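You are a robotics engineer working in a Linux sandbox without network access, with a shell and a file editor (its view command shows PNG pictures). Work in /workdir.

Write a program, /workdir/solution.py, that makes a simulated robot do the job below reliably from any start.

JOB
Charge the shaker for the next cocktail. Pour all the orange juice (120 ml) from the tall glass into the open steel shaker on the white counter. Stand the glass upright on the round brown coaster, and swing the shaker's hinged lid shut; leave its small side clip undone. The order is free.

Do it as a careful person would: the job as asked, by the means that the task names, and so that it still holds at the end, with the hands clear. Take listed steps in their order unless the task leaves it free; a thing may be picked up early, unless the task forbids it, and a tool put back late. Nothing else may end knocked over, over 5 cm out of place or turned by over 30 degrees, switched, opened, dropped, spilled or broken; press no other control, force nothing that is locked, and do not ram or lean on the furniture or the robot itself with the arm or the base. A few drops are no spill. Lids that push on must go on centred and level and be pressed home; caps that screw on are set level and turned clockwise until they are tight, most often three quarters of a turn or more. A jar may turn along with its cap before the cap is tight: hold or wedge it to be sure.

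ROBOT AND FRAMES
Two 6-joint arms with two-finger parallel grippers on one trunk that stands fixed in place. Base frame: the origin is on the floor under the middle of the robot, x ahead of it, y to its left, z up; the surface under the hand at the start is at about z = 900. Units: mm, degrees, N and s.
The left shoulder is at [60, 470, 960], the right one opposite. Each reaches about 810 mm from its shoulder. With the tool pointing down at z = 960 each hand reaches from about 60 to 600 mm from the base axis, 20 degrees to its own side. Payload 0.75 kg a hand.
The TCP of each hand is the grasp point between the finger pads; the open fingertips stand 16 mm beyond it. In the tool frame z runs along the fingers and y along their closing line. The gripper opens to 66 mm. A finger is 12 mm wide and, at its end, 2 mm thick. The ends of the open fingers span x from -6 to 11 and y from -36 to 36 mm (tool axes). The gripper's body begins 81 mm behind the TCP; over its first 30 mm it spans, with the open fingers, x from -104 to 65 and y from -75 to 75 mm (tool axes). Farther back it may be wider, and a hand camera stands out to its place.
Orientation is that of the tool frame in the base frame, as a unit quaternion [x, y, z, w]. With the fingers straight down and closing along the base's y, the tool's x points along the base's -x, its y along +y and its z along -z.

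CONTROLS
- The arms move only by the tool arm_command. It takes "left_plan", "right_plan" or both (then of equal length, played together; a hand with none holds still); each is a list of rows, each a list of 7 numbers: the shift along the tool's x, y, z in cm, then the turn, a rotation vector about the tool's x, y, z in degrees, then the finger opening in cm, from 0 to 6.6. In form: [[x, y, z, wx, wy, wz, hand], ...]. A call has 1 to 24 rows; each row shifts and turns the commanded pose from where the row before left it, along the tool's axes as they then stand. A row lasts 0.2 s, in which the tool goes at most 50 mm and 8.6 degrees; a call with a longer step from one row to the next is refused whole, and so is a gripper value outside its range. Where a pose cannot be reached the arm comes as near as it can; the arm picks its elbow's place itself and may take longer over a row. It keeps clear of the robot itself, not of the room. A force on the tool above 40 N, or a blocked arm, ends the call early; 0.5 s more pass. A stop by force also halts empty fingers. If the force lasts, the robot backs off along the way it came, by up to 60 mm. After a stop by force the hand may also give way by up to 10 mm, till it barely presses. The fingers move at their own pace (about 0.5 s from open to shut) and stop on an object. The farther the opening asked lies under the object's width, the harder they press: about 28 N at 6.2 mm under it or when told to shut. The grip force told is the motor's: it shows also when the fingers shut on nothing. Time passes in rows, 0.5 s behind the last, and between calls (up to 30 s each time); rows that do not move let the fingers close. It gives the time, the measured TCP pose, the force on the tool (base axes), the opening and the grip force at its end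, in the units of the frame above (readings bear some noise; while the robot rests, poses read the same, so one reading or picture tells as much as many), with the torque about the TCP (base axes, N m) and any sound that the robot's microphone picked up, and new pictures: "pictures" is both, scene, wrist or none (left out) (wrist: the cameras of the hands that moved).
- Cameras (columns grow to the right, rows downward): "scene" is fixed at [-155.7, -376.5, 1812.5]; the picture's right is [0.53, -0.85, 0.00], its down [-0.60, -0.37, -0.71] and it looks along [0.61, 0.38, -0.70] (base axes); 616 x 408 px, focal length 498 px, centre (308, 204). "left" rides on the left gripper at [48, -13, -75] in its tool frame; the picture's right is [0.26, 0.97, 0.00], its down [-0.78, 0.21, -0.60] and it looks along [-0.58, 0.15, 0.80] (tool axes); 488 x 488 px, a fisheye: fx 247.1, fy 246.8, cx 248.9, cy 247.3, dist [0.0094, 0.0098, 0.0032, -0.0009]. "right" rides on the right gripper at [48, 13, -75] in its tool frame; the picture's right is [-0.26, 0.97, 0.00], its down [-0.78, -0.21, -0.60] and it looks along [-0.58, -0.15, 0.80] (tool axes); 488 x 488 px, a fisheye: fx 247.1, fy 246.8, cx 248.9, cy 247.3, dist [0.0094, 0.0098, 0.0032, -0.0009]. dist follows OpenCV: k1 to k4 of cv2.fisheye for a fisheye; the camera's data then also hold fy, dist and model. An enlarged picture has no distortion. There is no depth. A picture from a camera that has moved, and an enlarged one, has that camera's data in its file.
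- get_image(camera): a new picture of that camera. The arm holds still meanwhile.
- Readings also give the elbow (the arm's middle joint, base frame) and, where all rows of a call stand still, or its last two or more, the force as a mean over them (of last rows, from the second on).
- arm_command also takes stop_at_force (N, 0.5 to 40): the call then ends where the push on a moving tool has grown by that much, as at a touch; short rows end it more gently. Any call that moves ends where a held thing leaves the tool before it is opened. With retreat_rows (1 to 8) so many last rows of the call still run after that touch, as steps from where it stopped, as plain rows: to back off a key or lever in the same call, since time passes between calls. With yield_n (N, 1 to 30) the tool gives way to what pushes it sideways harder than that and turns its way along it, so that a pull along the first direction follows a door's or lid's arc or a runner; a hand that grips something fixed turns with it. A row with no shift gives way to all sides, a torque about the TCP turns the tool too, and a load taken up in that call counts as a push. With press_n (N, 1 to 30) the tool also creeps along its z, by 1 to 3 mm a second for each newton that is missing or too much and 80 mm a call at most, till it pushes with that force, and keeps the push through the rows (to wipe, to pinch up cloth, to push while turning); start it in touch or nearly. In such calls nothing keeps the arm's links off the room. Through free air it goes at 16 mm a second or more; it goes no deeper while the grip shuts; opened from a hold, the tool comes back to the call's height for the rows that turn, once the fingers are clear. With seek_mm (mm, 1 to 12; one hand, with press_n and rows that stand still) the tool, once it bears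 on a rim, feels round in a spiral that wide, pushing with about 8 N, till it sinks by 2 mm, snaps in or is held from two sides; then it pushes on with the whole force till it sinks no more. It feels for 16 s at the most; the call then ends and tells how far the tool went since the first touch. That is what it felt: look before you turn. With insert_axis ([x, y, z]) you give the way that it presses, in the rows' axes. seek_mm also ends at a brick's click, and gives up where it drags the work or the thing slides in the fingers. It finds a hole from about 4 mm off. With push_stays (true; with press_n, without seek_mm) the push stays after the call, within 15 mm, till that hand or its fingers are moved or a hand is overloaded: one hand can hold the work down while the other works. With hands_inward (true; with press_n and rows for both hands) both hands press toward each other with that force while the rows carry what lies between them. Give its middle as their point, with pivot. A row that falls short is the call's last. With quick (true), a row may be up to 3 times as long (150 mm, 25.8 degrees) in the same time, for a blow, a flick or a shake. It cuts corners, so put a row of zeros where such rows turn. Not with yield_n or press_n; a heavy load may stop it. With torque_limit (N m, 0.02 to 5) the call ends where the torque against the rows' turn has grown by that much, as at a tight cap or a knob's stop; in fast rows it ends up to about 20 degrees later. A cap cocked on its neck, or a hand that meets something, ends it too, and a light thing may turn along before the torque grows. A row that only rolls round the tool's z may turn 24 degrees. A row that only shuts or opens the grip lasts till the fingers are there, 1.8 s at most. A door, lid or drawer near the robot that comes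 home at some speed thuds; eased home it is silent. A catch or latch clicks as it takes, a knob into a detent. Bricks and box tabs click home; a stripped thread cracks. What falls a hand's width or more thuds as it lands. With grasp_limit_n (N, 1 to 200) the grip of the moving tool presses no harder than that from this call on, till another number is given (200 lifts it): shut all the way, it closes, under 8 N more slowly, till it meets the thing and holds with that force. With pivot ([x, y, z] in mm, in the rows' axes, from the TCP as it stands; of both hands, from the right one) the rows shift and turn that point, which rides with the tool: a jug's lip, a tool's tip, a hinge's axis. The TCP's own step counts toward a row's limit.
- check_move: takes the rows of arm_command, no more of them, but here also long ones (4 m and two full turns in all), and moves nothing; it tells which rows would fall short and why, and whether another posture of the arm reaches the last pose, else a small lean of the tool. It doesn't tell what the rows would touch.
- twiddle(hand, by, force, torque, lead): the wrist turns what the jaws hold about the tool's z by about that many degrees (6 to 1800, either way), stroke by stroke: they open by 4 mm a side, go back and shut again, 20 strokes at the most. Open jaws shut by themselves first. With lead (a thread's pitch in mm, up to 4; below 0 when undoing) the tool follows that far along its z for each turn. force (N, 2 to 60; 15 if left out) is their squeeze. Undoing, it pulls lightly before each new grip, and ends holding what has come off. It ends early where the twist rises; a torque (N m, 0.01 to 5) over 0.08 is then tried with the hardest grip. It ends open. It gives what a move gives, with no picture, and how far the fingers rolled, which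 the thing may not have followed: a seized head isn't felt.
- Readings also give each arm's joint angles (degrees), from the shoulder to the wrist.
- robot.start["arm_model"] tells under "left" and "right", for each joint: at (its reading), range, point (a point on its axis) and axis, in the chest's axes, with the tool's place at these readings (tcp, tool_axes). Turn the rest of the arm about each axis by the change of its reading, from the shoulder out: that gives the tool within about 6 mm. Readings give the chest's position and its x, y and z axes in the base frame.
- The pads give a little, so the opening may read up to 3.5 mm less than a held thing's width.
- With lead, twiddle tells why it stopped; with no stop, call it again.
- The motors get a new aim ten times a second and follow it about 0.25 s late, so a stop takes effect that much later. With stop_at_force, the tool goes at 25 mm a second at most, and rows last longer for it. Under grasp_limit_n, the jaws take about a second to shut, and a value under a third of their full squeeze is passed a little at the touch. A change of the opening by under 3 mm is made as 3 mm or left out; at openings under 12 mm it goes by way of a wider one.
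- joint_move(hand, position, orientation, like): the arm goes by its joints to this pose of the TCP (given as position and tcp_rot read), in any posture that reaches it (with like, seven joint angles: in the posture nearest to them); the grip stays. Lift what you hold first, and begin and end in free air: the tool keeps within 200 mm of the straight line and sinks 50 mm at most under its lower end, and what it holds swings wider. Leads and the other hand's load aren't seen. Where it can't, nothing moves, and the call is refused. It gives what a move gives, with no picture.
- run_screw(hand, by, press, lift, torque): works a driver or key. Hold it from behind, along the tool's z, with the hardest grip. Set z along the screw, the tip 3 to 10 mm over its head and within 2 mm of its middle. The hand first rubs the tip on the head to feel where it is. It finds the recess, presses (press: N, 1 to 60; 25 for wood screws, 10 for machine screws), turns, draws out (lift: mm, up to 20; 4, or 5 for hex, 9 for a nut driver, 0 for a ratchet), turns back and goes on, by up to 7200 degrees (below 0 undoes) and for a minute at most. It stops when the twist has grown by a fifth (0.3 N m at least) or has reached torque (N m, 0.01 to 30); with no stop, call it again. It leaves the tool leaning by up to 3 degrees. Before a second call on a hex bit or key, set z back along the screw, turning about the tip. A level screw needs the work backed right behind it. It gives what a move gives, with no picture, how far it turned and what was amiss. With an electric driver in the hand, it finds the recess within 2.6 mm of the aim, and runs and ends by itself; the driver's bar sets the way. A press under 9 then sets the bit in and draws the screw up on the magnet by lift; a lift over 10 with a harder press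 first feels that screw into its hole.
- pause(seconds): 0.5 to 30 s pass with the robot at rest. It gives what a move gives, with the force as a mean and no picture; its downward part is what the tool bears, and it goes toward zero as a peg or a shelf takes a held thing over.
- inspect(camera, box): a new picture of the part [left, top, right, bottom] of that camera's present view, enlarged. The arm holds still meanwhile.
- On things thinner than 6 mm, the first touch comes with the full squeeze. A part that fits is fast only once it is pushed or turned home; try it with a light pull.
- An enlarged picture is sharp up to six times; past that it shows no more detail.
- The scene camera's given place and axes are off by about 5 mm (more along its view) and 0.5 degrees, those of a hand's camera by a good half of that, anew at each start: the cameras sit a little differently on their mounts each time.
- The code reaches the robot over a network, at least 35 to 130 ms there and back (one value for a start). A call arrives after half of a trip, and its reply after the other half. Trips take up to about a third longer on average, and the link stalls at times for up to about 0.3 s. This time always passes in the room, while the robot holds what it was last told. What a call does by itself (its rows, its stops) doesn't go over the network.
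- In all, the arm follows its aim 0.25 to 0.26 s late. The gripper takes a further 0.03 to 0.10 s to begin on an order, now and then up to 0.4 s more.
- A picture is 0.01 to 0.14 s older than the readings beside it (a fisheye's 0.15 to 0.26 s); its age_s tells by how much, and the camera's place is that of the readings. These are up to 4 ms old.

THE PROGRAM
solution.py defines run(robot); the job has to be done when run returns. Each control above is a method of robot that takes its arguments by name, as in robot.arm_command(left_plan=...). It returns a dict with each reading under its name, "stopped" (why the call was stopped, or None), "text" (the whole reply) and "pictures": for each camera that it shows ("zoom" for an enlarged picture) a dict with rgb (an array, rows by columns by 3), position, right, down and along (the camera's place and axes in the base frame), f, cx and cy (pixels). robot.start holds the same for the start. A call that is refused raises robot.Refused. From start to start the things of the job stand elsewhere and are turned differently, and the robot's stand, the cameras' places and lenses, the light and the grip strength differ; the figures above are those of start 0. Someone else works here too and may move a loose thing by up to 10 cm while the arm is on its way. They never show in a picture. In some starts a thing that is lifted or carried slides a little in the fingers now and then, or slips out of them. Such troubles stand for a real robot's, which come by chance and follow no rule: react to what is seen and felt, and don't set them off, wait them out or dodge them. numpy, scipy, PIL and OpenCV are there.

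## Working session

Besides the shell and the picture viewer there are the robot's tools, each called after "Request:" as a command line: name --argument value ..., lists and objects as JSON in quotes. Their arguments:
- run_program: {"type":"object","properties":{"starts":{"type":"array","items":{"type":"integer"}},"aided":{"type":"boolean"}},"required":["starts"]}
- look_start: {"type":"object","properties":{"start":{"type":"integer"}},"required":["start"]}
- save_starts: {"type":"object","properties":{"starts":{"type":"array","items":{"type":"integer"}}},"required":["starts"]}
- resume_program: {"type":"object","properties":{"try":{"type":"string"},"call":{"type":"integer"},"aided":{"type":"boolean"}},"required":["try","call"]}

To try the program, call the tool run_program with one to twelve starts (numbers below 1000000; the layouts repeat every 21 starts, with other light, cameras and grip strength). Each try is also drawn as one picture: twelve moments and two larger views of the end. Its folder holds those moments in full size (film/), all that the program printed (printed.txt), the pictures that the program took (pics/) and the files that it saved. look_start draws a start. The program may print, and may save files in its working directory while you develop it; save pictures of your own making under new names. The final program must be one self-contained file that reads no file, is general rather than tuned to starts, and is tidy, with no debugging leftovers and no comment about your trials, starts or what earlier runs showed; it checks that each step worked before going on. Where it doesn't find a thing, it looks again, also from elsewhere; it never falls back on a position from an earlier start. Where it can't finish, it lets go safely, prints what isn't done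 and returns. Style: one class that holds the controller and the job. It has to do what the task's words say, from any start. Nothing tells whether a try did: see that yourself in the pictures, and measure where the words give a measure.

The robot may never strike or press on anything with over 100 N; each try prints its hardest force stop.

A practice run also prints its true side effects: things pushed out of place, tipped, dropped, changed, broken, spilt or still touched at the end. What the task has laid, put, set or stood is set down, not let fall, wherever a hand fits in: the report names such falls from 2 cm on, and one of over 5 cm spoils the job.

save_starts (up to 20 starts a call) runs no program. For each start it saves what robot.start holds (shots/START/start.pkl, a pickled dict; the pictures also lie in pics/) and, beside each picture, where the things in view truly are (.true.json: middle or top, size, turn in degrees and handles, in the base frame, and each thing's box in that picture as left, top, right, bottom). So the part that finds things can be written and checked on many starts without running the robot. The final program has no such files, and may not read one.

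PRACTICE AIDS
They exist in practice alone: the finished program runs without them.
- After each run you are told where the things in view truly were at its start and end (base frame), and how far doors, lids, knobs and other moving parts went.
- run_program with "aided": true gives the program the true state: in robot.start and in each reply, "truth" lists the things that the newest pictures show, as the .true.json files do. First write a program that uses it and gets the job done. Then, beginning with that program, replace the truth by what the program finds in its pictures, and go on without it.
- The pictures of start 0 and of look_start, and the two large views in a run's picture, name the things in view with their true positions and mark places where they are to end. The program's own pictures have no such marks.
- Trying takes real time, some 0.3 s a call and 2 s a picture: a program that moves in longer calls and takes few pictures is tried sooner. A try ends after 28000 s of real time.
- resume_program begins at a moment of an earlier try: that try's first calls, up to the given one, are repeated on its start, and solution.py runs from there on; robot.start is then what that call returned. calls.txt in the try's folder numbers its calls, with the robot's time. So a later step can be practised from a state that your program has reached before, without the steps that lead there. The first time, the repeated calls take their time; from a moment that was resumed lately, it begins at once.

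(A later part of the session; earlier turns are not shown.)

```bash
cd /workdir/dev; cat p0_head.py p1_geometry.py
```

```text
"""Pour the juice into the shaker, stand the glass on the coaster and shut the shaker's lid."""
import cv2
import numpy as np
from scipy.spatial.transform import Rotation

HANDS = ("left", "right")
UP = np.array([0.0, 0.0, 1.0])

# The arm (mm, degrees). Joints are counted like the right arm's: waist, shoulder, elbow, forearm roll, wrist, roll.
UPPER_ARM, FOREARM, HAND_LENGTH, ELBOW_BEND = 305.8, 300.0, 199.8, 11.2
SHOULDER = {"left": np.array([60.0, 470.0, 960.0]), "right": np.array([60.0, -470.0, 960.0])}
JOINT_SIGN = {"left": np.array([-1, 1, 1, -1, 1, -1]), "right": np.ones(6)}
JOINT_LOW = np.array([-60.0, -90.0, 24.0, -160.0, -98.0, -165.0])
JOINT_HIGH = np.array([120.0, 66.0, 165.0, 160.0, 118.0, 165.0])
TOOL_IN_WRIST = np.array([[0.0, 0.0, 1.0], [0.0, 1.0, 0.0], [-1.0, 0.0, 0.0]])
# How far the soft joints stay off their aim: as a base and per 600 mm of reach, and for a full glass at that reach.
SAG = [0.0, 0.45, -0.4, 0.0, -0.15, 0.0], [0.0, -1.9, 0.1, 0.0, 0.0, 0.0]
FRICTION = [0.18, 0.05, 0.4, 0.2, 0.3, 0.2], [0.0, 1.1, 0.0, 0.0, 0.0, 0.0]
LOAD_SAG = [0.0, -0.62, -0.4, 0.0, 0.0, 0.0]
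OPEN, GRIP, SHUT = 6.6, 5.0, 0.0

# The hand in tool axes: corners of an open finger, and balls (x, y, z, radius) that fill a shut finger and the palm.
FINGER = [[9.0, 33.0, 16.0], [-1.0, 33.0, 16.0], [-18.2, 37.5, -35.0], [8.2, 36.0, 16.0], [17.5, 50.4, -25.0],
          [-22.0, 39.0, -50.0], [22.0, 39.0, -55.0], [22.0, 75.0, -55.0], [-22.0, 75.0, -55.0]]
FINGER_BALLS = np.array([[4, 1, 12, 5], [3, 4, 0, 8], [1, 8, -15, 12], [0, 11, -35, 18], [0, 12, -62, 22]], float)
PALM_BALLS = np.array([[0, 58, -96, 23], [0, -58, -96, 23], [0, 28, -100, 28], [0, -28, -100, 28], [0, 0, -125, 38],
                       [0, 0, -162, 36], [50, 0, -84, 22], [-50, 0, -130, 22], [-96, 9, -114, 18], [-96, -9, -114, 18],
                       [-80, 9, -123, 18], [-80, -9, -123, 18]], float)

# The things. Each has its origin at the middle of its foot; the shaker's hinge lies along its own +y.
COUNTER = 900.0
GLASS_RADIUS, GLASS_HEIGHT, JUICE_RADIUS, JUICE_FLOOR = 31.0, 150.0, 28.5, 13.0
COASTER_RADIUS, COASTER_HEIGHT = 50.0, 6.0
SHAKER_RADIUS, SHAKER_HEIGHT = 50.0, 154.0
HINGE = np.array([0.0, 56.6, 158.0])
LID_RADIUS, LID_TOP, LID_OPEN = 52.0, 161.5, 95.0
CLIP_BEARING = -52.0
CENTRE = {"glass": 75.0, "coaster": 3.0, "shaker": 120.0, "measure": 44.0, "fingers": 0.0}
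# Upright drums (x, y, radius, bottom, top) that enclose them.
DRUMS = {
    "glass": [(0, 0, 32, 0, 150)],
    "coaster": [(0, 0, 50, 0, 6)],
    "measure": [(0, 0, 24, 0, 90)],
    "shaker": [(0, 0, 51, 0, 154), (0, 55, 15, 70, 163), (40, -51, 13, 118, 143), (54, -69, 14, 130, 152)],
    "lid": [(0, 0, 52, 154, 162), (0, 0, 32, 147, 155), (0, -57, 14, 156, 164)],
}

# Taking the glass: where the fingers hold it, and how far they may be pitched down.
GRIP_POINT = np.array([4.0, 0.0, 75.0])
GRIP_PITCHES = (5.0, 12.0, 20.0, 28.0)
# Pouring: the glass's tilt, and how far its lip then is short of the shaker's axis and above the shaker's rim.
POUR = np.array([[0, 65, 180], [15, 52, 165], [30, 38, 140], [45, 25, 100], [58, 18, 68], [70, 16, 48], [80, 15, 38],
                 [90, 15, 33], [104, 13, 32], [118, 11, 32]], float)
# Shutting the lid: the point of the shut fingers that touches it, the spot on the lid, the run-up to it, and a cost.
# The fingertips push its back; where they cannot get behind it, their underside draws it along by its tab.
STROKES = np.array([[4, 0, 16, 0, -32, LID_TOP, 0, 0, 40, 0], [4, 0, 16, 0, -32, LID_TOP, 0, 0, 60, 1],
                    [4, 0, 16, 26, -22, LID_TOP, 0, 0, 55, 3], [4, 0, 16, -26, -22, LID_TOP, 0, 0, 55, 3],
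                    [13, 0, -6, 0, -64, LID_TOP, 0, -27, 5, 14]], float)

# The fingertips' distance from a glass's axis before they go in and after they let go; what a change of hands costs.
APPROACH, RETREAT, RELAY_COST = 105.0, 70.0, 16.0
ELBOW_ROOM = {"shaker": 140.0, "coaster": 95.0, "measure": 90.0}

# Where things are looked for, how much round them is enlarged, and how well an outline has to fit.
SEARCH_LOW, SEARCH_HIGH = (230.0, -620.0), (800.0, 560.0)
EXTENT = {"glass": 110.0, "coaster": 90.0, "shaker": 190.0, "measure": 80.0}
LEAST_MARK = {"glass": 0.45, "coaster": 0.5, "shaker": 0.36, "measure": 0.45}
SURE_MARK = {"glass": 0.62, "coaster": 0.7, "shaker": 0.52, "measure": 0.6}

# What is estimated, in blocks of six, and how far each number may be off before anything has been seen.
SPREAD = {
    "left": [1.0, 0.8, 0.8, 2.0, 1.8, 2.0],
    "right": [1.0, 0.8, 0.8, 2.0, 1.8, 2.0],
    "left camera": [1.6, 1.6, 3.5, 0.3, 0.3, 0.3],
    "right camera": [1.6, 1.6, 3.5, 0.3, 0.3, 0.3],
    "scene camera": [4.0, 4.0, 8.0, 0.4, 0.4, 0.4],
    "glass": [25.0, 25.0, 1.0, 0.3, 0.3, 0.1],
    "coaster": [25.0, 25.0, 1.0, 0.3, 0.3, 0.1],
    "shaker": [25.0, 25.0, 1.0, 0.3, 0.3, 10.0],
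    "measure": [25.0, 25.0, 1.0, 0.3, 0.3, 0.1],
}
DRIFT = [0.2, 0.25, 0.25, 0.4, 0.4, 0.4]
BLOCK = {name: slice(6 * i, 6 * i + 6) for i, name in enumerate(SPREAD)}


class ShakerJob:
    def __init__(self, robot):
        self.robot = robot
        self.random = np.random.default_rng(0)
        self.state = np.zeros(6 * len(SPREAD))
        self.cover = np.diag(np.concatenate(list(SPREAD.values())) ** 2)
        self.known = set()
        self.holder, self.grip, self.glass_stood = None, None, None
        self.clicked = False
        self.juice = True
        self.lid = LID_OPEN
        start = robot.start
        self.readings = {hand: start for hand in HANDS}
        self.home = {hand: self.joints_of(start, hand) for hand in HANDS}
        self.command = {hand: self.tool_of(start, hand) for hand in HANDS}
        self.opening = {hand: OPEN for hand in HANDS}
        self.lag = {hand: np.zeros(6) for hand in HANDS}
        self.mount = {camera: self.given_pose(start["pictures"][camera]) for camera in ("scene",) + HANDS}
        for hand in HANDS:
            self.mount[hand] = np.linalg.inv(self.command[hand]) @ self.mount[hand]

    # ---------------------------------------------------------------- geometry

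    @staticmethod
    def turn(axis, degrees):
        """Rotation matrices about the x (0), y (1) or z (2) axis."""
        angle = np.radians(degrees)
        matrix = np.zeros(np.shape(angle) + (3, 3))
        i, j = (axis + 1) % 3, (axis + 2) % 3
        matrix[..., axis, axis] = 1.0
        matrix[..., i, i] = matrix[..., j, j] = np.cos(angle)
        matrix[..., j, i] = np.sin(angle)
        matrix[..., i, j] = -np.sin(angle)
        return matrix

    @staticmethod
    def spin(vector):
        return Rotation.from_rotvec(vector, degrees=True).as_matrix()

    @staticmethod
    def spin_of(matrix):
        return Rotation.from_matrix(matrix).as_rotvec(degrees=True)

    @staticmethod
    def pose(place, axes):
        place, axes = np.asarray(place, float), np.asarray(axes, float)
        result = np.zeros(np.broadcast_shapes(place.shape[:-1], axes.shape[:-2]) + (4, 4))
        result[..., :3, :3], result[..., :3, 3], result[..., 3, 3] = axes, place, 1.0
        return result

    @staticmethod
    def carry(pose, points):
        """Points given in a pose's frame, in the frame that the pose is given in."""
        return points @ np.swapaxes(pose[..., :3, :3], -1, -2) + pose[..., None, :3, 3]

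    @staticmethod
    def bearing(vector):
        return np.degrees(np.arctan2(vector[..., 1], vector[..., 0]))

    def elbow(self, hand, joints):
        lean = self.turn(2, joints[..., 0]) @ self.turn(1, joints[..., 1] + ELBOW_BEND)
        return SHOULDER[hand] + UPPER_ARM * lean[..., 2]

    def forward(self, hand, joints):
        forearm = self.turn(2, joints[..., 0]) @ self.turn(1, joints[..., 1] + joints[..., 2] - 90.0)
        wrist = self.turn(0, joints[..., 3]) @ self.turn(1, joints[..., 4]) @ self.turn(0, joints[..., 5])
        axes = forearm @ wrist @ TOOL_IN_WRIST
        return self.pose(self.elbow(hand, joints) + FOREARM * forearm[..., 0] + HAND_LENGTH * axes[..., 2], axes)

    @staticmethod
    def joints_of(reply, hand):
        return np.delete(reply[hand + "_joint angles"], 2) * JOINT_SIGN[hand]

    def tool_of(self, reply, hand):
        return self.pose(reply[hand + "_position"], Rotation.from_quat(reply[hand + "_tcp_rot"]).as_matrix())

    def correction(self, hand, reply, state):
        """What takes the hand's read pose to its true one."""
        joints = self.joints_of(reply, hand)
        read, true = self.forward(hand, np.array([joints, joints + state[BLOCK[hand]]]))
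        return true @ np.linalg.inv(read)

    def true_tool(self, hand, reply, state):
        return self.correction(hand, reply, state) @ self.tool_of(reply, hand)

    def thing_pose(self, name, readings, state):
        values = state[BLOCK[name]]
        pose = self.pose(values[:3], self.spin([values[3], values[4], 0.0]) @ self.turn(2, values[5]))
        if name == "glass" and self.holder:
            return self.true_tool(self.holder, readings[self.holder], state) @ self.grip @ pose
        return pose

    def inverse(self, hand, poses, flip):
        """Joints for tool poses, with the wrist bent down (flip 1) or up (-1); NaN where out of reach."""
        wrist = poses[..., :3, 3] - HAND_LENGTH * poses[..., :3, 2] - SHOULDER[hand]
        cosine = ((wrist ** 2).sum(-1) - UPPER_ARM ** 2 - FOREARM ** 2) / (2 * UPPER_ARM * FOREARM)
        bend = np.where(np.abs(cosine) <= 1.0, np.arccos(np.clip(cosine, -1.0, 1.0)), np.nan)
        lean = np.arctan2(np.hypot(wrist[..., 0], wrist[..., 1]), wrist[..., 2])
        lean = lean - np.arctan2(FOREARM * np.sin(bend), UPPER_ARM + FOREARM * np.cos(bend))
        forearm = self.turn(2, self.bearing(wrist)) @ self.turn(1, np.degrees(lean + bend) - 90.0)
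        rest = np.swapaxes(forearm, -1, -2) @ poses[..., :3, :3] @ TOOL_IN_WRIST.T
        angles = [np.radians(self.bearing(wrist)), lean, bend,
                  np.arctan2(flip * rest[..., 1, 0], -flip * rest[..., 2, 0]),
                  flip * np.arccos(np.clip(rest[..., 0, 0], -1.0, 1.0)),
                  np.arctan2(flip * rest[..., 0, 1], flip * rest[..., 0, 2])]
        return np.degrees(np.stack(angles, -1)) + [0.0, -ELBOW_BEND, ELBOW_BEND, 0.0, 0.0, 0.0]

    def facing(self, bearing, pitch, roll=0.0):
        """Tool axes for fingers that point along a bearing, pitched down and rolled by so much."""
        return self.turn(2, bearing) @ self.turn(1, pitch) @ self.turn(0, roll) @ TOOL_IN_WRIST

    def joints(self, hand):
        return self.joints_of(self.readings[hand], hand) + self.state[BLOCK[hand]]

    def tool(self, hand):
        return self.true_tool(hand, self.readings[hand], self.state)

    def place_of(self, name):
        return self.thing_pose(name, self.readings, self.state)
```

```bash
cd /workdir/dev; cat p2_vision.py
```

```text
    # ---------------------------------------------------------------- outlines of the things

    @staticmethod
    def ring(radius, height, count):
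        angle = np.arange(count) * 2 * np.pi / count
        cos, sin, zero = np.cos(angle), np.sin(angle), np.zeros(count)
        return np.column_stack([radius * cos, radius * sin, zero + height, -sin, cos, zero])

    @staticmethod
    def lines(corners, count):
        corners = np.array(corners, float)
        share = (np.arange(count)[:, None] + 0.5) / count
        return np.vstack([np.hstack([a + (b - a) * share, np.tile((b - a) / np.linalg.norm(b - a), (count, 1))])
                          for a, b in zip(corners[:-1], corners[1:])])

    def flanks(self, eye, low, high, count):
        """The two sides of a round body between two (radius, height) pairs, counter-clockwise as seen."""
        half = np.degrees(np.arccos(min(low[0] / np.hypot(*eye[:2]), 0.95)))
        sides = []
        for sign in (1, -1):
            out = self.turn(2, self.bearing(eye) + sign * half)[:, 0]
            sides.append(self.lines([out * r + UP * z for r, z in (low, high)[::sign]], count))
        return np.vstack(sides)

    def moved(self, pose, edges):
        return np.hstack([self.carry(pose, edges[:, :3]), edges[:, 3:] @ pose[:3, :3].T])

    def lid_pose(self, angle):
        axes = self.turn(0, -np.asarray(angle, float))
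        return self.pose(HINGE - axes @ HINGE, axes)

    def shaker_outline(self, eye, lid):
        lid_pose = self.lid_pose(lid)
        tab = [[-12, -54, 160], [-12, -68.5, 160], [12, -68.5, 160], [12, -54, 160]]
        lid_edges = [self.ring(LID_RADIUS, 155.0, 36), self.ring(LID_RADIUS, LID_TOP, 36), self.lines(tab, 4),
                     self.ring(32.0, 149.0, 16)]
        clip = [[55, -9, 125], [87, -9, 151], [99, -9, 139], [99, 9, 139], [87, 9, 151], [55, 9, 125]]
        edges = np.vstack([
            self.ring(SHAKER_RADIUS - 1.0, SHAKER_HEIGHT, 48), self.ring(SHAKER_RADIUS + 2.0, 2.5, 56),
            self.flanks(eye, (SHAKER_RADIUS, 8.0), (SHAKER_RADIUS, 146.0), 14),
            self.lines([[-13, 63, 150], [-13, 63, 70], [13, 63, 70], [13, 63, 150]], 5),
            self.moved(self.pose(np.zeros(3), self.turn(2, CLIP_BEARING)), self.lines(clip, 4)),
            self.moved(lid_pose, np.vstack(lid_edges))])
        points, rays = edges[:, :3], eye - edges[:, :3]
        square = (rays[:, :2] ** 2).sum(1)
        middle = -(points[:, :2] * rays[:, :2]).sum(1) / square
        reach = middle ** 2 - ((points[:, :2] ** 2).sum(1) - (SHAKER_RADIUS - 3.0) ** 2) / square
        lowest = points[:, 2] + middle * rays[:, 2] - np.sqrt(np.abs(reach)) * np.abs(rays[:, 2])
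        hidden = (reach > 0) & (middle > 0) & (lowest < SHAKER_HEIGHT - 4.0)
        points, rays = self.carry(np.linalg.inv(lid_pose), points), rays @ lid_pose[:3, :3]
        share = (158.0 - points[:, 2]) / rays[:, 2]
        hidden |= (share > 0) & (np.hypot(*(points + share[:, None] * rays)[:, :2].T) < LID_RADIUS - 1.5)
        return edges[~hidden]

    def outline(self, name, eye, lid=None):
        """Edges seen from `eye`, as rows of point and direction, and which of them bound something orange."""
        plain, orange = np.zeros((0, 6)), np.zeros((0, 6))

        def front(edges):
            return edges[(edges[:, :2] * (eye[:2] - edges[:, :2])).sum(1) > 0]

        if name == "shaker":
            plain = self.shaker_outline(eye, self.lid if lid is None else lid)
        elif name == "coaster":
            orange = self.ring(COASTER_RADIUS, COASTER_HEIGHT, 64)
            orange[(orange[:, :2] * (eye[:2] - orange[:, :2])).sum(1) > 0, 2] = 0.5
        elif name == "glass" and self.juice:
            plain = self.ring(GLASS_RADIUS - 1.0, GLASS_HEIGHT, 40)
            orange = np.vstack([self.flanks(eye, (JUICE_RADIUS, JUICE_FLOOR + 1.0), (JUICE_RADIUS, 50.0), 16),
                                front(self.ring(JUICE_RADIUS, JUICE_FLOOR, 48))])
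        elif name == "glass":
            plain = np.vstack([self.ring(GLASS_RADIUS - 1.0, GLASS_HEIGHT, 48), front(self.ring(GLASS_RADIUS, 0.5, 32)),
                               self.flanks(eye, (GLASS_RADIUS - 0.5, 2.0), (GLASS_RADIUS - 0.5, 146.0), 16)])
        elif name == "measure":
            plain = np.vstack([self.ring(20.5, 88.0, 28), self.flanks(eye, (9.0, 42.0), (20.5, 86.0), 8),
                               self.flanks(eye, (18.0, 1.0), (9.0, 34.0), 5), front(self.ring(18.0, 0.5, 16))])
        else:
            finger = np.vstack([self.lines(FINGER[:2], 8), self.lines(FINGER[1:3], 20), self.lines(FINGER[3:5], 12)])
            plain = np.vstack([finger, finger * [1, -1, 1, 1, -1, 1]])
        return np.vstack([plain, orange]), np.arange(len(plain) + len(orange)) >= len(plain)

    # ---------------------------------------------------------------- pictures

    def blank_view(self, camera):
        """What a camera would see now, without a picture's content."""
        return {"camera": camera, "picture": self.robot.start["pictures"][camera], "readings": dict(self.readings),
                "aim": np.eye(4)}

    def make_view(self, camera, picture):
        """A picture with the readings of its moment and its edge maps: plain edges and edges of orange areas."""
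        light = cv2.GaussianBlur(np.log(picture["rgb"].astype(np.float32) + 20.0), (0, 0), 0.8)
        orange = np.clip(cv2.GaussianBlur(light[..., 1] - light[..., 2], (0, 0), 0.8), -0.03, None)
        (gx, ox), (gy, oy) = ([cv2.Sobel(layer, cv2.CV_32F, *order) / 8.0 for layer in (light, orange)]
                              for order in ((1, 0), (0, 1)))
        tensor = np.dstack([(gx * gx - gy * gy).mean(2), (2 * gx * gy).mean(2), (gx * gx + gy * gy).mean(2)])
        tensor = cv2.GaussianBlur(tensor, (0, 0), 0.9)
        floor = np.clip(6.0 * np.percentile(tensor[..., 2], 35), 0.008 ** 2, 0.03 ** 2)
        slope = np.dstack([ox, oy])
        strength = np.dstack([tensor[..., :2] / np.sqrt(tensor[..., 2:] + floor), slope])
        field = np.dstack([tensor[..., :2] / (tensor[..., 2:] + floor),
                           slope / np.sqrt((slope ** 2).sum(2, keepdims=True) + 0.025 ** 2)])
        holder = np.eye(4) if camera == "scene" else self.tool_of(self.readings[camera], camera)
        aim = self.pose(np.zeros(3), (np.linalg.inv(holder @ self.mount[camera]) @ self.given_pose(picture))[:3, :3])
        return dict(self.blank_view(camera), picture=picture, aim=aim, orange=orange, strength=strength,
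                    fields={0: field})

    def given_pose(self, picture):
        axes = Rotation.from_matrix(np.column_stack([picture[key] for key in ("right", "down", "along")]))
        return self.pose(picture["position"], axes.as_matrix())

    def camera_pose(self, view, state):
        camera, error = view["camera"], state[BLOCK[view["camera"] + " camera"]]
        pose = self.mount[camera] @ self.pose(error[:3], self.spin(error[3:])) @ view["aim"]
        return pose if camera == "scene" else self.true_tool(camera, view["readings"][camera], state) @ pose

    def seen_pose(self, name, view, state):
        """A thing's pose in a view's camera frame."""
        if name == "fingers":
            thing = self.true_tool(view["camera"], view["readings"][view["camera"]], state)
        else:
            thing = self.thing_pose(name, view["readings"], state)
        return np.linalg.inv(self.camera_pose(view, state)) @ thing

    @staticmethod
    def project(picture, points):
        x, y, z = points[..., 0], points[..., 1], points[..., 2]
        if picture.get("model") == "fisheye":
            radius = np.hypot(x, y) + 1e-9
            angle = np.arctan2(radius, z)
            scale = angle * np.polyval([*picture["dist"][::-1], 1.0], np.minimum(angle, 1.3) ** 2) / radius
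        else:
            scale = 1.0 / np.maximum(z, 1.0)
        return np.stack([picture["cx"] + picture["f"] * x * scale,
                         picture["cy"] + picture.get("fy", picture["f"]) * y * scale], -1)

    def draw(self, view, poses, edges):
        """Pixels of edges, and their normals (toward the orange side), for poses in the camera frame."""
        pixels = self.project(view["picture"], self.carry(poses, edges[:, :3]))
        step = self.project(view["picture"], self.carry(poses, edges[:, :3] + edges[:, 3:])) - pixels
        step /= np.linalg.norm(step, axis=-1, keepdims=True) + 1e-9
        return pixels, np.stack([step[..., 1], -step[..., 0]], -1)

    @staticmethod
    def sample(field, pixels, normals, orange):
        """How well an edge map agrees with edges of these normals at these pixels."""
        flat = np.clip(pixels.reshape(-1, pixels.shape[-2], 2), -9, 9999).astype(np.float32)
        values = cv2.remap(field, flat, None, cv2.INTER_LINEAR).reshape(pixels.shape[:-1] + (4,))
        nx, ny = normals[..., 0], normals[..., 1]
        return np.where(orange, values[..., 2] * nx + values[..., 3] * ny,
                        values[..., 0] * (nx * nx - ny * ny) + values[..., 1] * 2 * nx * ny)

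    def agreement(self, view, pixels, normals, orange, blur=0):
        if blur not in view["fields"]:
            view["fields"][blur] = cv2.GaussianBlur(view["fields"][0], (0, 0), blur)
        return self.sample(view["fields"][blur], pixels, normals, orange)

    def visible_outline(self, name, view, pose, lid=None):
        """The part of a thing's outline that a view shows, and its share of the whole."""
        edges, orange = self.outline(name, np.linalg.inv(pose)[:3, 3], lid)
        points = self.carry(pose, edges[:, :3])
        pixels = self.project(view["picture"], points)
        shown = ((pixels > 3) & (pixels < np.array(view["picture"]["rgb"].shape[1::-1]) - 4)).all(1)
        shown &= points @ view["aim"][2, :3] > 0.43 * np.linalg.norm(points, axis=1)
        if name != "fingers":
            shown &= ~self.covered(name, view, points)
        return edges[shown], orange[shown], shown.mean()

    def covered(self, name, view, points):
        """Which of a thing's points (camera frame) are hidden by the robot or by the other things."""
        if name not in view.setdefault("screens", {}):
            view["screens"][name] = self.screens(name, view)
        centres, radii, fingers = view["screens"][name]
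        along = np.clip(points @ centres.T / (points ** 2).sum(1, keepdims=True), 0.0, 1.0)
        hidden = (np.linalg.norm(along[..., None] * points[:, None] - centres, axis=-1) < radii).any(1)
        pixels = np.clip(self.project(view["picture"], points), 0, np.array(fingers.shape[::-1]) - 1).astype(int)
        return hidden | (fingers[pixels[:, 1], pixels[:, 0]] > 0)

    def screens(self, name, view):
        """Balls (camera frame) that may stand before a thing, and a mask of a hand camera's own fingers."""
        camera, parts = view["camera"], []
        fingers = np.zeros(view["picture"]["rgb"].shape[:2], np.uint8)
        for hand in HANDS:
            reply = view["readings"][hand]
            if hand != camera:
                joints = self.joints_of(reply, hand) + self.state[BLOCK[hand]]
                parts.append(self.arm_balls(hand, joints, self.hand_balls(reply[hand + "_width"] / 10.0)))
                parts.append((np.linspace(SHOULDER[hand], self.elbow(hand, joints), 7), [45.0] * 7))
                continue
            pose = self.seen_pose("fingers", view, self.state)
            finger = np.array(FINGER) + [0.0, reply[hand + "_width"] / 2.0 - 33.0, 0.0]
            for side in (1, -1):
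                pixels = self.project(view["picture"], self.carry(pose, finger * [1, side, 1]))
                cv2.fillConvexPoly(fingers, cv2.convexHull(np.clip(pixels, -3e4, 3e4).astype(np.int32)), 1)
        glass = (30.0, 60.0, 90.0, 120.0) if camera == self.holder else (36.0,) * self.juice
        for other, radius, heights in (("shaker", SHAKER_RADIUS, (40.0, 65.0, 90.0, 115.0)), ("glass", GLASS_RADIUS, glass)):
            if other != name and other in self.known:
                pose = self.thing_pose(other, view["readings"], self.state)
                parts.append((self.carry(pose, np.outer(heights, UP)), [radius] * len(heights)))
        centres, radii = (np.concatenate(column) for column in zip(*parts))
        centres = self.carry(np.linalg.inv(self.camera_pose(view, self.state)), centres)
        return centres, radii, cv2.dilate(fingers, np.ones((9, 9), np.uint8))

    # ---------------------------------------------------------------- fitting outlines to pictures

    def nudged(self, name, pose, changes):
        """A pose in the camera frame, shifted and turned about the thing's middle."""
        centre = pose[:3, 3] + pose[:3, 2] * CENTRE[name]
        turns = self.spin(changes[..., 3:])
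        return self.pose(centre + changes[..., :3] + turns @ (pose[:3, 3] - centre), turns @ pose[:3, :3])

    def sensitivity(self, name, view):
        """A thing's pose in the camera frame, and how it changes with the estimated numbers."""
        pose = self.seen_pose(name, view, self.state)
        slopes = np.zeros((6, len(self.state)))
        for block in {name, view["camera"], view["camera"] + " camera", self.holder} & set(BLOCK):
            for index in range(BLOCK[block].start, BLOCK[block].stop):
                other = self.seen_pose(name, view, self.state + 0.01 * (np.arange(len(self.state)) == index))
                slopes[:3, index] = (other - pose)[:3] @ [0.0, 0.0, CENTRE[name], 1.0]
                slopes[3:, index] = self.spin_of(other[:3, :3] @ pose[:3, :3].T)
        return pose, slopes / 0.01

    def roughly_fit(self, name, view, pose, prior):
        """Narrow down a cloud of likely poses, on sharper and sharper edge maps."""
        change, spread, precision = np.zeros(6), 1.5 ** 2 * prior, np.linalg.inv(prior)
        for count, blur in ((2500, 4), (1000, 3), (600, 2), (400, 1.2), (400, 1.2), (300, 0), (300, 0)):
            edges, orange, _ = self.visible_outline(name, view, self.nudged(name, pose, change))
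            if len(edges) < 12:
                break
            tries = change + self.random.standard_normal((count, 6)) @ np.linalg.cholesky(spread).T
            tries[0] = change
            marks = self.agreement(view, *self.draw(view, self.nudged(name, pose, tries), edges), orange, blur).mean(1)
            marks -= 0.004 / (1.0 + blur) * ((tries @ precision) * tries).sum(1)
            best = tries[np.argsort(-marks)[:20]]
            change = best[0]
            spread = 0.1 * spread + 0.9 * (best - change).T @ (best - change) / len(best)
        return change

    def fit(self, name, view):
        """Fit a thing's outline to a view, within what is known. The result holds the estimate that would follow."""
        pose, slopes = self.sensitivity(name, view)
        prior = slopes @ self.cover @ slopes.T + np.diag([0.2, 0.2, 0.2, 0.1, 0.1, 0.1]) ** 2
        change = self.roughly_fit(name, view, pose, prior)
        precision = np.linalg.inv(prior)
        for reach in (3.0, 3.0, 2.0, 2.0, 1.5, 1.5):
            edges, orange, share = self.visible_outline(name, view, self.nudged(name, pose, change))
            if len(edges) < 12:
                return {"mark": 0.0, "share": share, "surprise": 0.0, "state": self.state, "cover": self.cover}
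            pixels, normals = self.draw(view, self.nudged(name, pose, change + 0.05 * np.eye(7, 6, -1)), edges)
            jacobian = ((pixels[1:] - pixels[0]) * normals[0]).sum(2).T / 0.05
            offsets = np.linspace(-reach, reach, 25)[:, None]
            across = pixels[0] + offsets[..., None] * normals[0]
            profile = np.maximum(self.sample(view["strength"], across, normals[0], orange), 0.0)
            profile = (profile / (profile.max(0) + 1e-9)) ** 6 + 1e-9
            miss = (profile * offsets).sum(0) / profile.sum(0)
            support = np.clip(self.agreement(view, pixels[0] + miss[:, None] * normals[0], normals[0], orange), 0, 1)
            weights = support ** 2 / (1.0 + (2.0 * miss / reach) ** 2) / 2.0 ** 2
            posterior = np.linalg.inv(precision + (jacobian.T * weights) @ jacobian)
            change = change + posterior @ ((jacobian.T * weights) @ miss - precision @ change)
        mark = self.agreement(view, *self.draw(view, self.nudged(name, pose, change), edges), orange).mean()
        gain = self.cover @ slopes.T @ precision
        return {"mark": mark, "share": share, "surprise": np.sqrt(change @ precision @ change),
                "state": self.state + gain @ change, "cover": self.cover - gain @ (prior - posterior) @ gain.T}

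    def accept(self, result):
        self.state, self.cover = result["state"].copy(), result["cover"].copy()

    def forget(self, name, values, spread=None):
        """Start a thing's estimate afresh."""
        block = BLOCK[name]
        self.state[block] = values
        self.cover[block, :] = self.cover[:, block] = 0.0
        self.cover[block, block] = np.diag(np.square(SPREAD[name] if spread is None else spread))

    def candidates(self, name, view, low, high, count):
        """The places on the counter between two corners where a view shows something most like this thing."""
        camera = self.camera_pose(view, self.state)
        to_camera, eye = np.linalg.inv(camera), camera[:3, 3]
        grid = np.stack(np.meshgrid(*(np.arange(a, b, 6.0) for a, b in zip(low, high)), [COUNTER]), -1).reshape(-1, 3)
        size = np.array(view["picture"]["rgb"].shape[1::-1])
        pixels = self.project(view["picture"], self.carry(to_camera, grid + UP * CENTRE[name]))
        grid = grid[((pixels > -10) & (pixels < size + 10)).all(1)]
        if not len(grid):
            return []
        middle = np.median(grid, 0)
        blur = round(max(0.6, 3.0 * view["picture"]["f"] / np.linalg.norm(eye - middle)), 1)
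        marks = []
        turns = np.arange(0.0, 360.0, 15.0) if name == "shaker" else [0.0]
        for turn in turns:
            typical_eye = self.turn(2, -turn) @ [np.hypot(*(eye - middle)[:2]), 0.0, eye[2] - COUNTER]
            edges, orange = self.outline(name, typical_eye)
            poses = to_camera @ self.pose(grid, self.turn(2, self.bearing(eye - grid) + turn))
            keep = np.arange(len(grid))
            marks.append(np.zeros(len(grid)))
            for stride, width in ((4, 1.5 * blur), (1, blur)):
                pixels, normals = self.draw(view, poses[keep], edges[::stride])
                found = self.agreement(view, pixels, normals, orange[::stride], width).mean(1)
                keep, found = keep[np.argsort(-found)[:400]], np.sort(found)[::-1][:400]
            marks[-1][keep] = found
        marks, places = np.array(marks), []
        for _ in range(count):
            turn, index = np.unravel_index(marks.argmax(), marks.shape)
            if marks[turn, index] <= 0:
                break
            places.append([*grid[index], 0.0, 0.0, self.bearing(eye - grid[index]) + turns[turn], marks[turn, index]])
            similar = np.abs((np.array(turns) - turns[turn] + 180.0) % 360.0 - 180.0) < 50.0
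            marks[np.ix_(similar, np.linalg.norm(grid - grid[index], axis=1) < 35.0)] = 0.0
        return places

    def match(self, name, view, centre, reach):
        """The best fit of a thing that may stand anywhere within `reach` of a place, turned any way."""
        before = {"mark": 0.0, "share": 0.0, "state": self.state, "cover": self.cover}
        results = [before]
        for guess in self.candidates(name, view, centre[:2] - reach, centre[:2] + reach, 3):
            self.accept(before)
            self.forget(name, guess[:6])
            results.append(self.fit(name, view))
        self.accept(before)
        return max(results, key=lambda result: result["mark"] * min(result["share"] / 0.6, 1.0))
```

```bash
cd /workdir/dev; cat p3_plan.py
```

```text
    # ---------------------------------------------------------------- planning

    def grip_now(self):
        """The held glass's pose in the tool frame, with its x axis pointing the way of the fingers."""
        grip = np.linalg.inv(self.tool(self.holder)) @ self.place_of("glass")
        return grip @ self.pose(np.zeros(3), self.turn(2, self.bearing(grip[2])))

    def grip_for(self, pitch):
        return np.linalg.inv(self.pose(GRIP_POINT, self.facing(0.0, pitch)))

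    def hand_balls(self, opening, grip=None):
        """Balls in the tool frame that fill the hand, and the glass if a grip is given."""
        finger = FINGER_BALLS + [0.0, 5.0 * opening, 0.0, 0.0]
        balls = [finger, finger * [1, -1, 1, 1], PALM_BALLS]
        if grip is not None:
            heights = np.linspace(GLASS_RADIUS, GLASS_HEIGHT - GLASS_RADIUS, 5)
            rims = np.vstack([self.ring(GLASS_RADIUS - 3.0, z, 12)[:, :3] for z in (3.0, GLASS_HEIGHT - 3.0)])
            for centres, radius in ((heights[:, None] * UP, GLASS_RADIUS), (rims, 3.0)):
                balls.append(np.column_stack([self.carry(grip, centres), np.full(len(centres), radius)]))
        return np.vstack(balls)

    def arm_balls(self, hand, joints, balls):
        """Centres and radii of the hand's balls and of the forearm's, at these joint angles."""
        tool, elbow = self.forward(hand, joints), self.elbow(hand, joints)
        wrist = tool[..., :3, 3] - HAND_LENGTH * tool[..., :3, 2]
        forearm = wrist[..., None, :] + np.linspace(0.0, 1.0, 7)[:, None] * (elbow - wrist)[..., None, :]
        return np.concatenate([self.carry(tool, balls[:, :3]), forearm], -2), np.append(balls[:, 3], [38.0] * 7)

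    def obstacles(self, *left_out):
        """What stands on the counter, as (frame, drums)."""
        names = self.known - {"glass" if self.holder else None}
        found = {name: self.place_of(name) for name in names}
        if "shaker" in found:
            found["lid"] = found["shaker"] @ self.lid_pose(self.lid)
        return [(pose, DRUMS[name]) for name, pose in found.items() if name not in left_out]

    def clearance(self, hand, joints, balls, obstacles):
        """The narrowest gap between the arm and the obstacles, the counter or the other hand."""
        centres, radii = self.arm_balls(hand, joints, balls)
        other = self.tool(HANDS[hand == "left"])
        gaps = np.minimum(centres[..., 2] - COUNTER + 10.0,
                          np.linalg.norm(centres - other[:3, 3] + 90.0 * other[:3, 2], axis=-1) - 125.0)
        for frame, drums in obstacles:
            x, y, z = np.moveaxis(self.carry(np.linalg.inv(frame), centres), -1, 0)
            for cx, cy, radius, bottom, top in drums:
                out, over = np.hypot(x - cx, y - cy) - radius, np.maximum(z - top, bottom - z)
                outside = np.hypot(np.maximum(out, 0.0), np.maximum(over, 0.0))
                gaps = np.minimum(gaps, outside + np.minimum(np.maximum(out, over), 0.0))
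        return (gaps - radii).min(-1)

    @staticmethod
    def in_range(hand, joints):
        mirrored = joints * [JOINT_SIGN[hand][0], 1, 1, 1, 1, 1]
        return ((mirrored > JOINT_LOW) & (mirrored < JOINT_HIGH)).all(-1)

    def choose(self, hand, paths, costs, gaps, wanted_gap=25.0):
        """The best of some tool paths: within the joints' range, with a bent wrist and clear of the things.

        `gaps` tells the clearance along paths of joint angles. The cost is infinite if no path will do.
        """
        best = {"cost": np.inf, "hand": hand}
        for flip in (-1, 1):
            joints = self.inverse(hand, paths, flip)
            usable = self.in_range(hand, joints).all(1) & (np.abs(joints[..., 4]).min(1) > 11.0)
            usable &= np.abs(np.diff(joints, axis=1)).max((1, 2)) < 50.0
            index, joints = np.flatnonzero(usable), joints[usable]
            if not len(index):
                continue
            gap = gaps(joints)
            strain = (0.25 * np.maximum(55.0 - joints[..., 2], 0.0) + 0.4 * np.maximum(joints[..., 2] - 152.0, 0.0)
                      + 0.4 * np.maximum(24.0 - np.abs(joints[..., 4]), 0.0)
                      + 0.1 * np.maximum(np.abs(joints[..., 3:]) - [100.0, 75.0, 150.0], 0.0).sum(-1)).max(1)
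            total = costs[index] + strain + 30.0 * np.maximum(1.0 - gap / wanted_gap, 0.0) ** 2
            total[gap < 3.0] = np.inf
            pick = total.argmin()
            if total[pick] < best["cost"]:
                best.update(cost=total[pick], index=index[pick], path=paths[index[pick]], joints=joints[pick],
                            gap=gap[pick])
        return best

    @staticmethod
    def options(*choices):
        return [column.ravel() for column in np.meshgrid(*choices)]

    def stand_path(self, foot, grip, bearing, steps):
        """Tool poses round a glass that stands at `foot`, each (back, up) from the one that holds it there."""
        axes = self.turn(2, bearing)[..., None, :, :]
        back, up = np.array(steps, float).T[..., None]
        return self.pose(foot - back * axes[..., 0] + up * UP, axes) @ np.linalg.inv(grip)

    def plan_stand(self, hand, foot, grip, standoff):
        """From where the hand best takes the glass from a place, or stands it there."""
        aside = np.arange(-66.0, 67.0, 6.0)
        bearings = self.bearing(foot - SHOULDER[hand]) + aside
        paths = self.stand_path(foot, grip, bearings, [(standoff, 30), (standoff, 0), (45, 0), (0, 0), (0, 35), (0, 70)])
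        balls, obstacles = self.hand_balls(OPEN), self.obstacles("glass")
        plan = self.choose(hand, paths, 0.08 * np.abs(aside),
                           lambda joints: self.clearance(hand, joints, balls, obstacles).min(1))
        return dict(plan, bearing=bearings[plan.get("index", 0)], grip=grip)

    def pour_path(self, grip, bearing, side, offset, tilts):
        """Tool poses for tilts of the glass.

        The fingers point along `bearing`, the glass tips to that `side` of it, `offset` beside the shaker's axis.
        """
        short, above = (np.interp(tilts, POUR[:, 0], column)[:, None] for column in POUR.T[1:])
        way, spout = self.turn(2, bearing + side)[..., None, :, :], self.turn(2, -side)[..., None, :, :]
        lip = self.place_of("shaker")[:3, 3] + (SHAKER_HEIGHT + above) * UP
        lip = lip - short * way[..., 0] + np.asarray(offset)[..., None, None] * way[..., 1]
        tipped = way @ self.turn(1, tilts)
        return self.pose(lip - tipped @ [GLASS_RADIUS, 0.0, GLASS_HEIGHT], tipped @ spout) @ np.linalg.inv(grip)

    def plan_pour(self, hand, grip):
        sides = np.outer([-1, 1], [40.0, 52.0, 65.0, 78.0, 90.0, 104.0]).ravel()
        aside, side, offset = self.options(np.arange(-64.0, 65.0, 8.0), sides, [-9.0, 0.0, 9.0])
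        bearings = self.bearing(self.place_of("shaker")[:3, 3] - SHOULDER[hand]) + aside
        balls, obstacles = self.hand_balls(GRIP + 0.8, grip), self.obstacles("glass")
        plan = self.choose(hand, self.pour_path(grip, bearings, side, offset, POUR[:, 0]),
                           0.04 * np.abs(aside) + 0.08 * np.abs(np.abs(side) - 85.0) + 0.3 * np.abs(offset),
                           lambda joints: self.clearance(hand, joints, balls, obstacles).min(1), 28.0)
        index = plan.get("index", 0)
        return dict(plan, bearing=bearings[index], side=side[index], offset=offset[index])

    def lid_path(self, axes, stroke, angles, away=0.0, lift=0.0):
        """Tool poses that keep a stroke's point of the fingers on its spot of the lid, at these angles of the lid.

        `away` is the share of the stroke's run-up that is still to go, `lift` a height over the lid's back.
        """
        touch, spot, run_up = (stroke[..., None, columns] for columns in (slice(0, 3), slice(3, 6), slice(6, 9)))
        lids = self.place_of("shaker") @ self.lid_pose(angles)
        spots = spot + np.reshape(away, (-1, 1)) * run_up + lift * UP
        places = (lids[:, :3, :3] @ spots[..., None])[..., 0] + lids[:, :3, 3]
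        return self.pose(places - touch @ np.swapaxes(axes, -1, -2), axes[..., None, :, :])

    def plan_lid(self, hand):
        aside, pitch, kind = self.options(np.arange(-60.0, 61.0, 10.0), np.arange(5.0, 56.0, 10.0), range(len(STROKES)))
        shaker = self.place_of("shaker")
        axes = self.facing(self.bearing(shaker[:3, 3] - SHOULDER[hand]) + aside, pitch)
        angles = np.append(self.lid, np.linspace(self.lid, 0.0, 6))
        balls = self.hand_balls(SHUT)

        def gaps(joints):
            found = [self.clearance(hand, joints[:, 0], balls, self.obstacles())]
            for step, angle in enumerate(angles):
                lid = [(shaker @ self.lid_pose(angle), DRUMS["lid"])]
                found.append(self.clearance(hand, joints[:, step], PALM_BALLS, self.obstacles("lid") + lid))
            return np.min(found, 0)

        towards_hinge = axes[:, :, 2] @ shaker[:3, 1]
        misfit = np.where(STROKES[kind, 7] < 0.0, 100.0 * (towards_hinge < 0.65), 12.0 * np.maximum(towards_hinge, 0.0))
        plan = self.choose(hand, self.lid_path(axes, STROKES[kind], angles, np.eye(len(angles))[0]),
                           0.03 * np.abs(aside) + 0.15 * np.abs(pitch - 40.0) + misfit + STROKES[kind, 9], gaps)
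        index = plan.get("index", 0)
        return dict(plan, axes=axes[index], stroke=STROKES[kind[index]])

    def plan_relay(self, taker, grip):
        """Where the held glass can be stood for the other hand: among the things or just behind them, so on the counter."""
        best, held = {"cost": np.inf}, self.grip_now()
        others = {name: self.place_of(name)[:3, 3] for name in self.known - {"glass"}}
        for other in others.values():
            for share, behind in zip(*self.options(np.linspace(0.0, 0.8, 5), [0.0, 50.0, 100.0])):
                foot = self.glass_stood + share * (other - self.glass_stood) + [behind, 0.0, 0.0]
                foot[2] = COUNTER
                room = min(np.linalg.norm(place - foot) - ELBOW_ROOM[name] for name, place in others.items())
                if room > 0.0:
                    plan = self.plan_stand(self.holder, foot, held, RETREAT)
                    cost = plan["cost"] + self.plan_stand(taker, foot, grip, APPROACH)["cost"] + 0.05 * max(50.0 - room, 0.0)
                    if cost < best["cost"]:
                        best = dict(plan, cost=cost, foot=foot)
        return best

    def route(self, hand, goal):
        """Stops (joint angles) on a clear way to a goal, on which a held glass stays near upright."""
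        start, count = self.joints(hand), 240
        grip = self.grip_now() if self.holder == hand else None
        share, up, back, aside = self.random.random((4, count, 1))
        between = start + share * (goal - start)
        poses = self.forward(hand, between)
        outward = self.turn(2, between[:, 0])
        poses[:, :3, 3] += 240.0 * up * UP - 220.0 * back * outward[..., 0] + 200.0 * (aside - 0.5) * outward[..., 1]
        stops = np.vstack([[(start + goal) / 2.0], self.inverse(hand, poses, 1), self.inverse(hand, poses, -1)])
        stops = stops[self.in_range(hand, stops) | (np.arange(len(stops)) == 0)]
        paths = np.concatenate([np.linspace(start, stops, 13, axis=1), np.linspace(stops, goal, 13, axis=1)], 1)
        gaps = self.clearance(hand, paths, self.hand_balls(self.opening[hand], grip), self.obstacles())
        tools = self.forward(hand, paths)
        lengths = np.linalg.norm(np.diff(tools[..., :3, 3], axis=1), axis=-1)
        cost = lengths.sum(1) + 0.7 * np.abs(np.diff(paths, axis=1)).max(-1).sum(1)
        cost += 12.0 * (lengths * np.maximum(1.0 - gaps[:, 1:] / 70.0, 0.0) ** 2).sum(1)
        cost += 60.0 * np.maximum(min(gaps[0, 0], gaps[0, -1], 30.0) - gaps.min(1), 0.0)
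        if grip is not None:
            tilt = np.degrees(np.arccos(np.clip(tools[..., 2, :3] @ grip[:3, 2], -1.0, 1.0))).max(1)
            cost += 40.0 * np.maximum(tilt - 15.0, 0.0)
        cost[0] -= 40.0
        pick = cost.argmin()
        if gaps[pick].min() < min(gaps[0, 0], gaps[0, -1], 8.0) - 5.0:
            raise RuntimeError("no clear way for the arm")
        return [stops[pick], goal] if pick else [goal]
```

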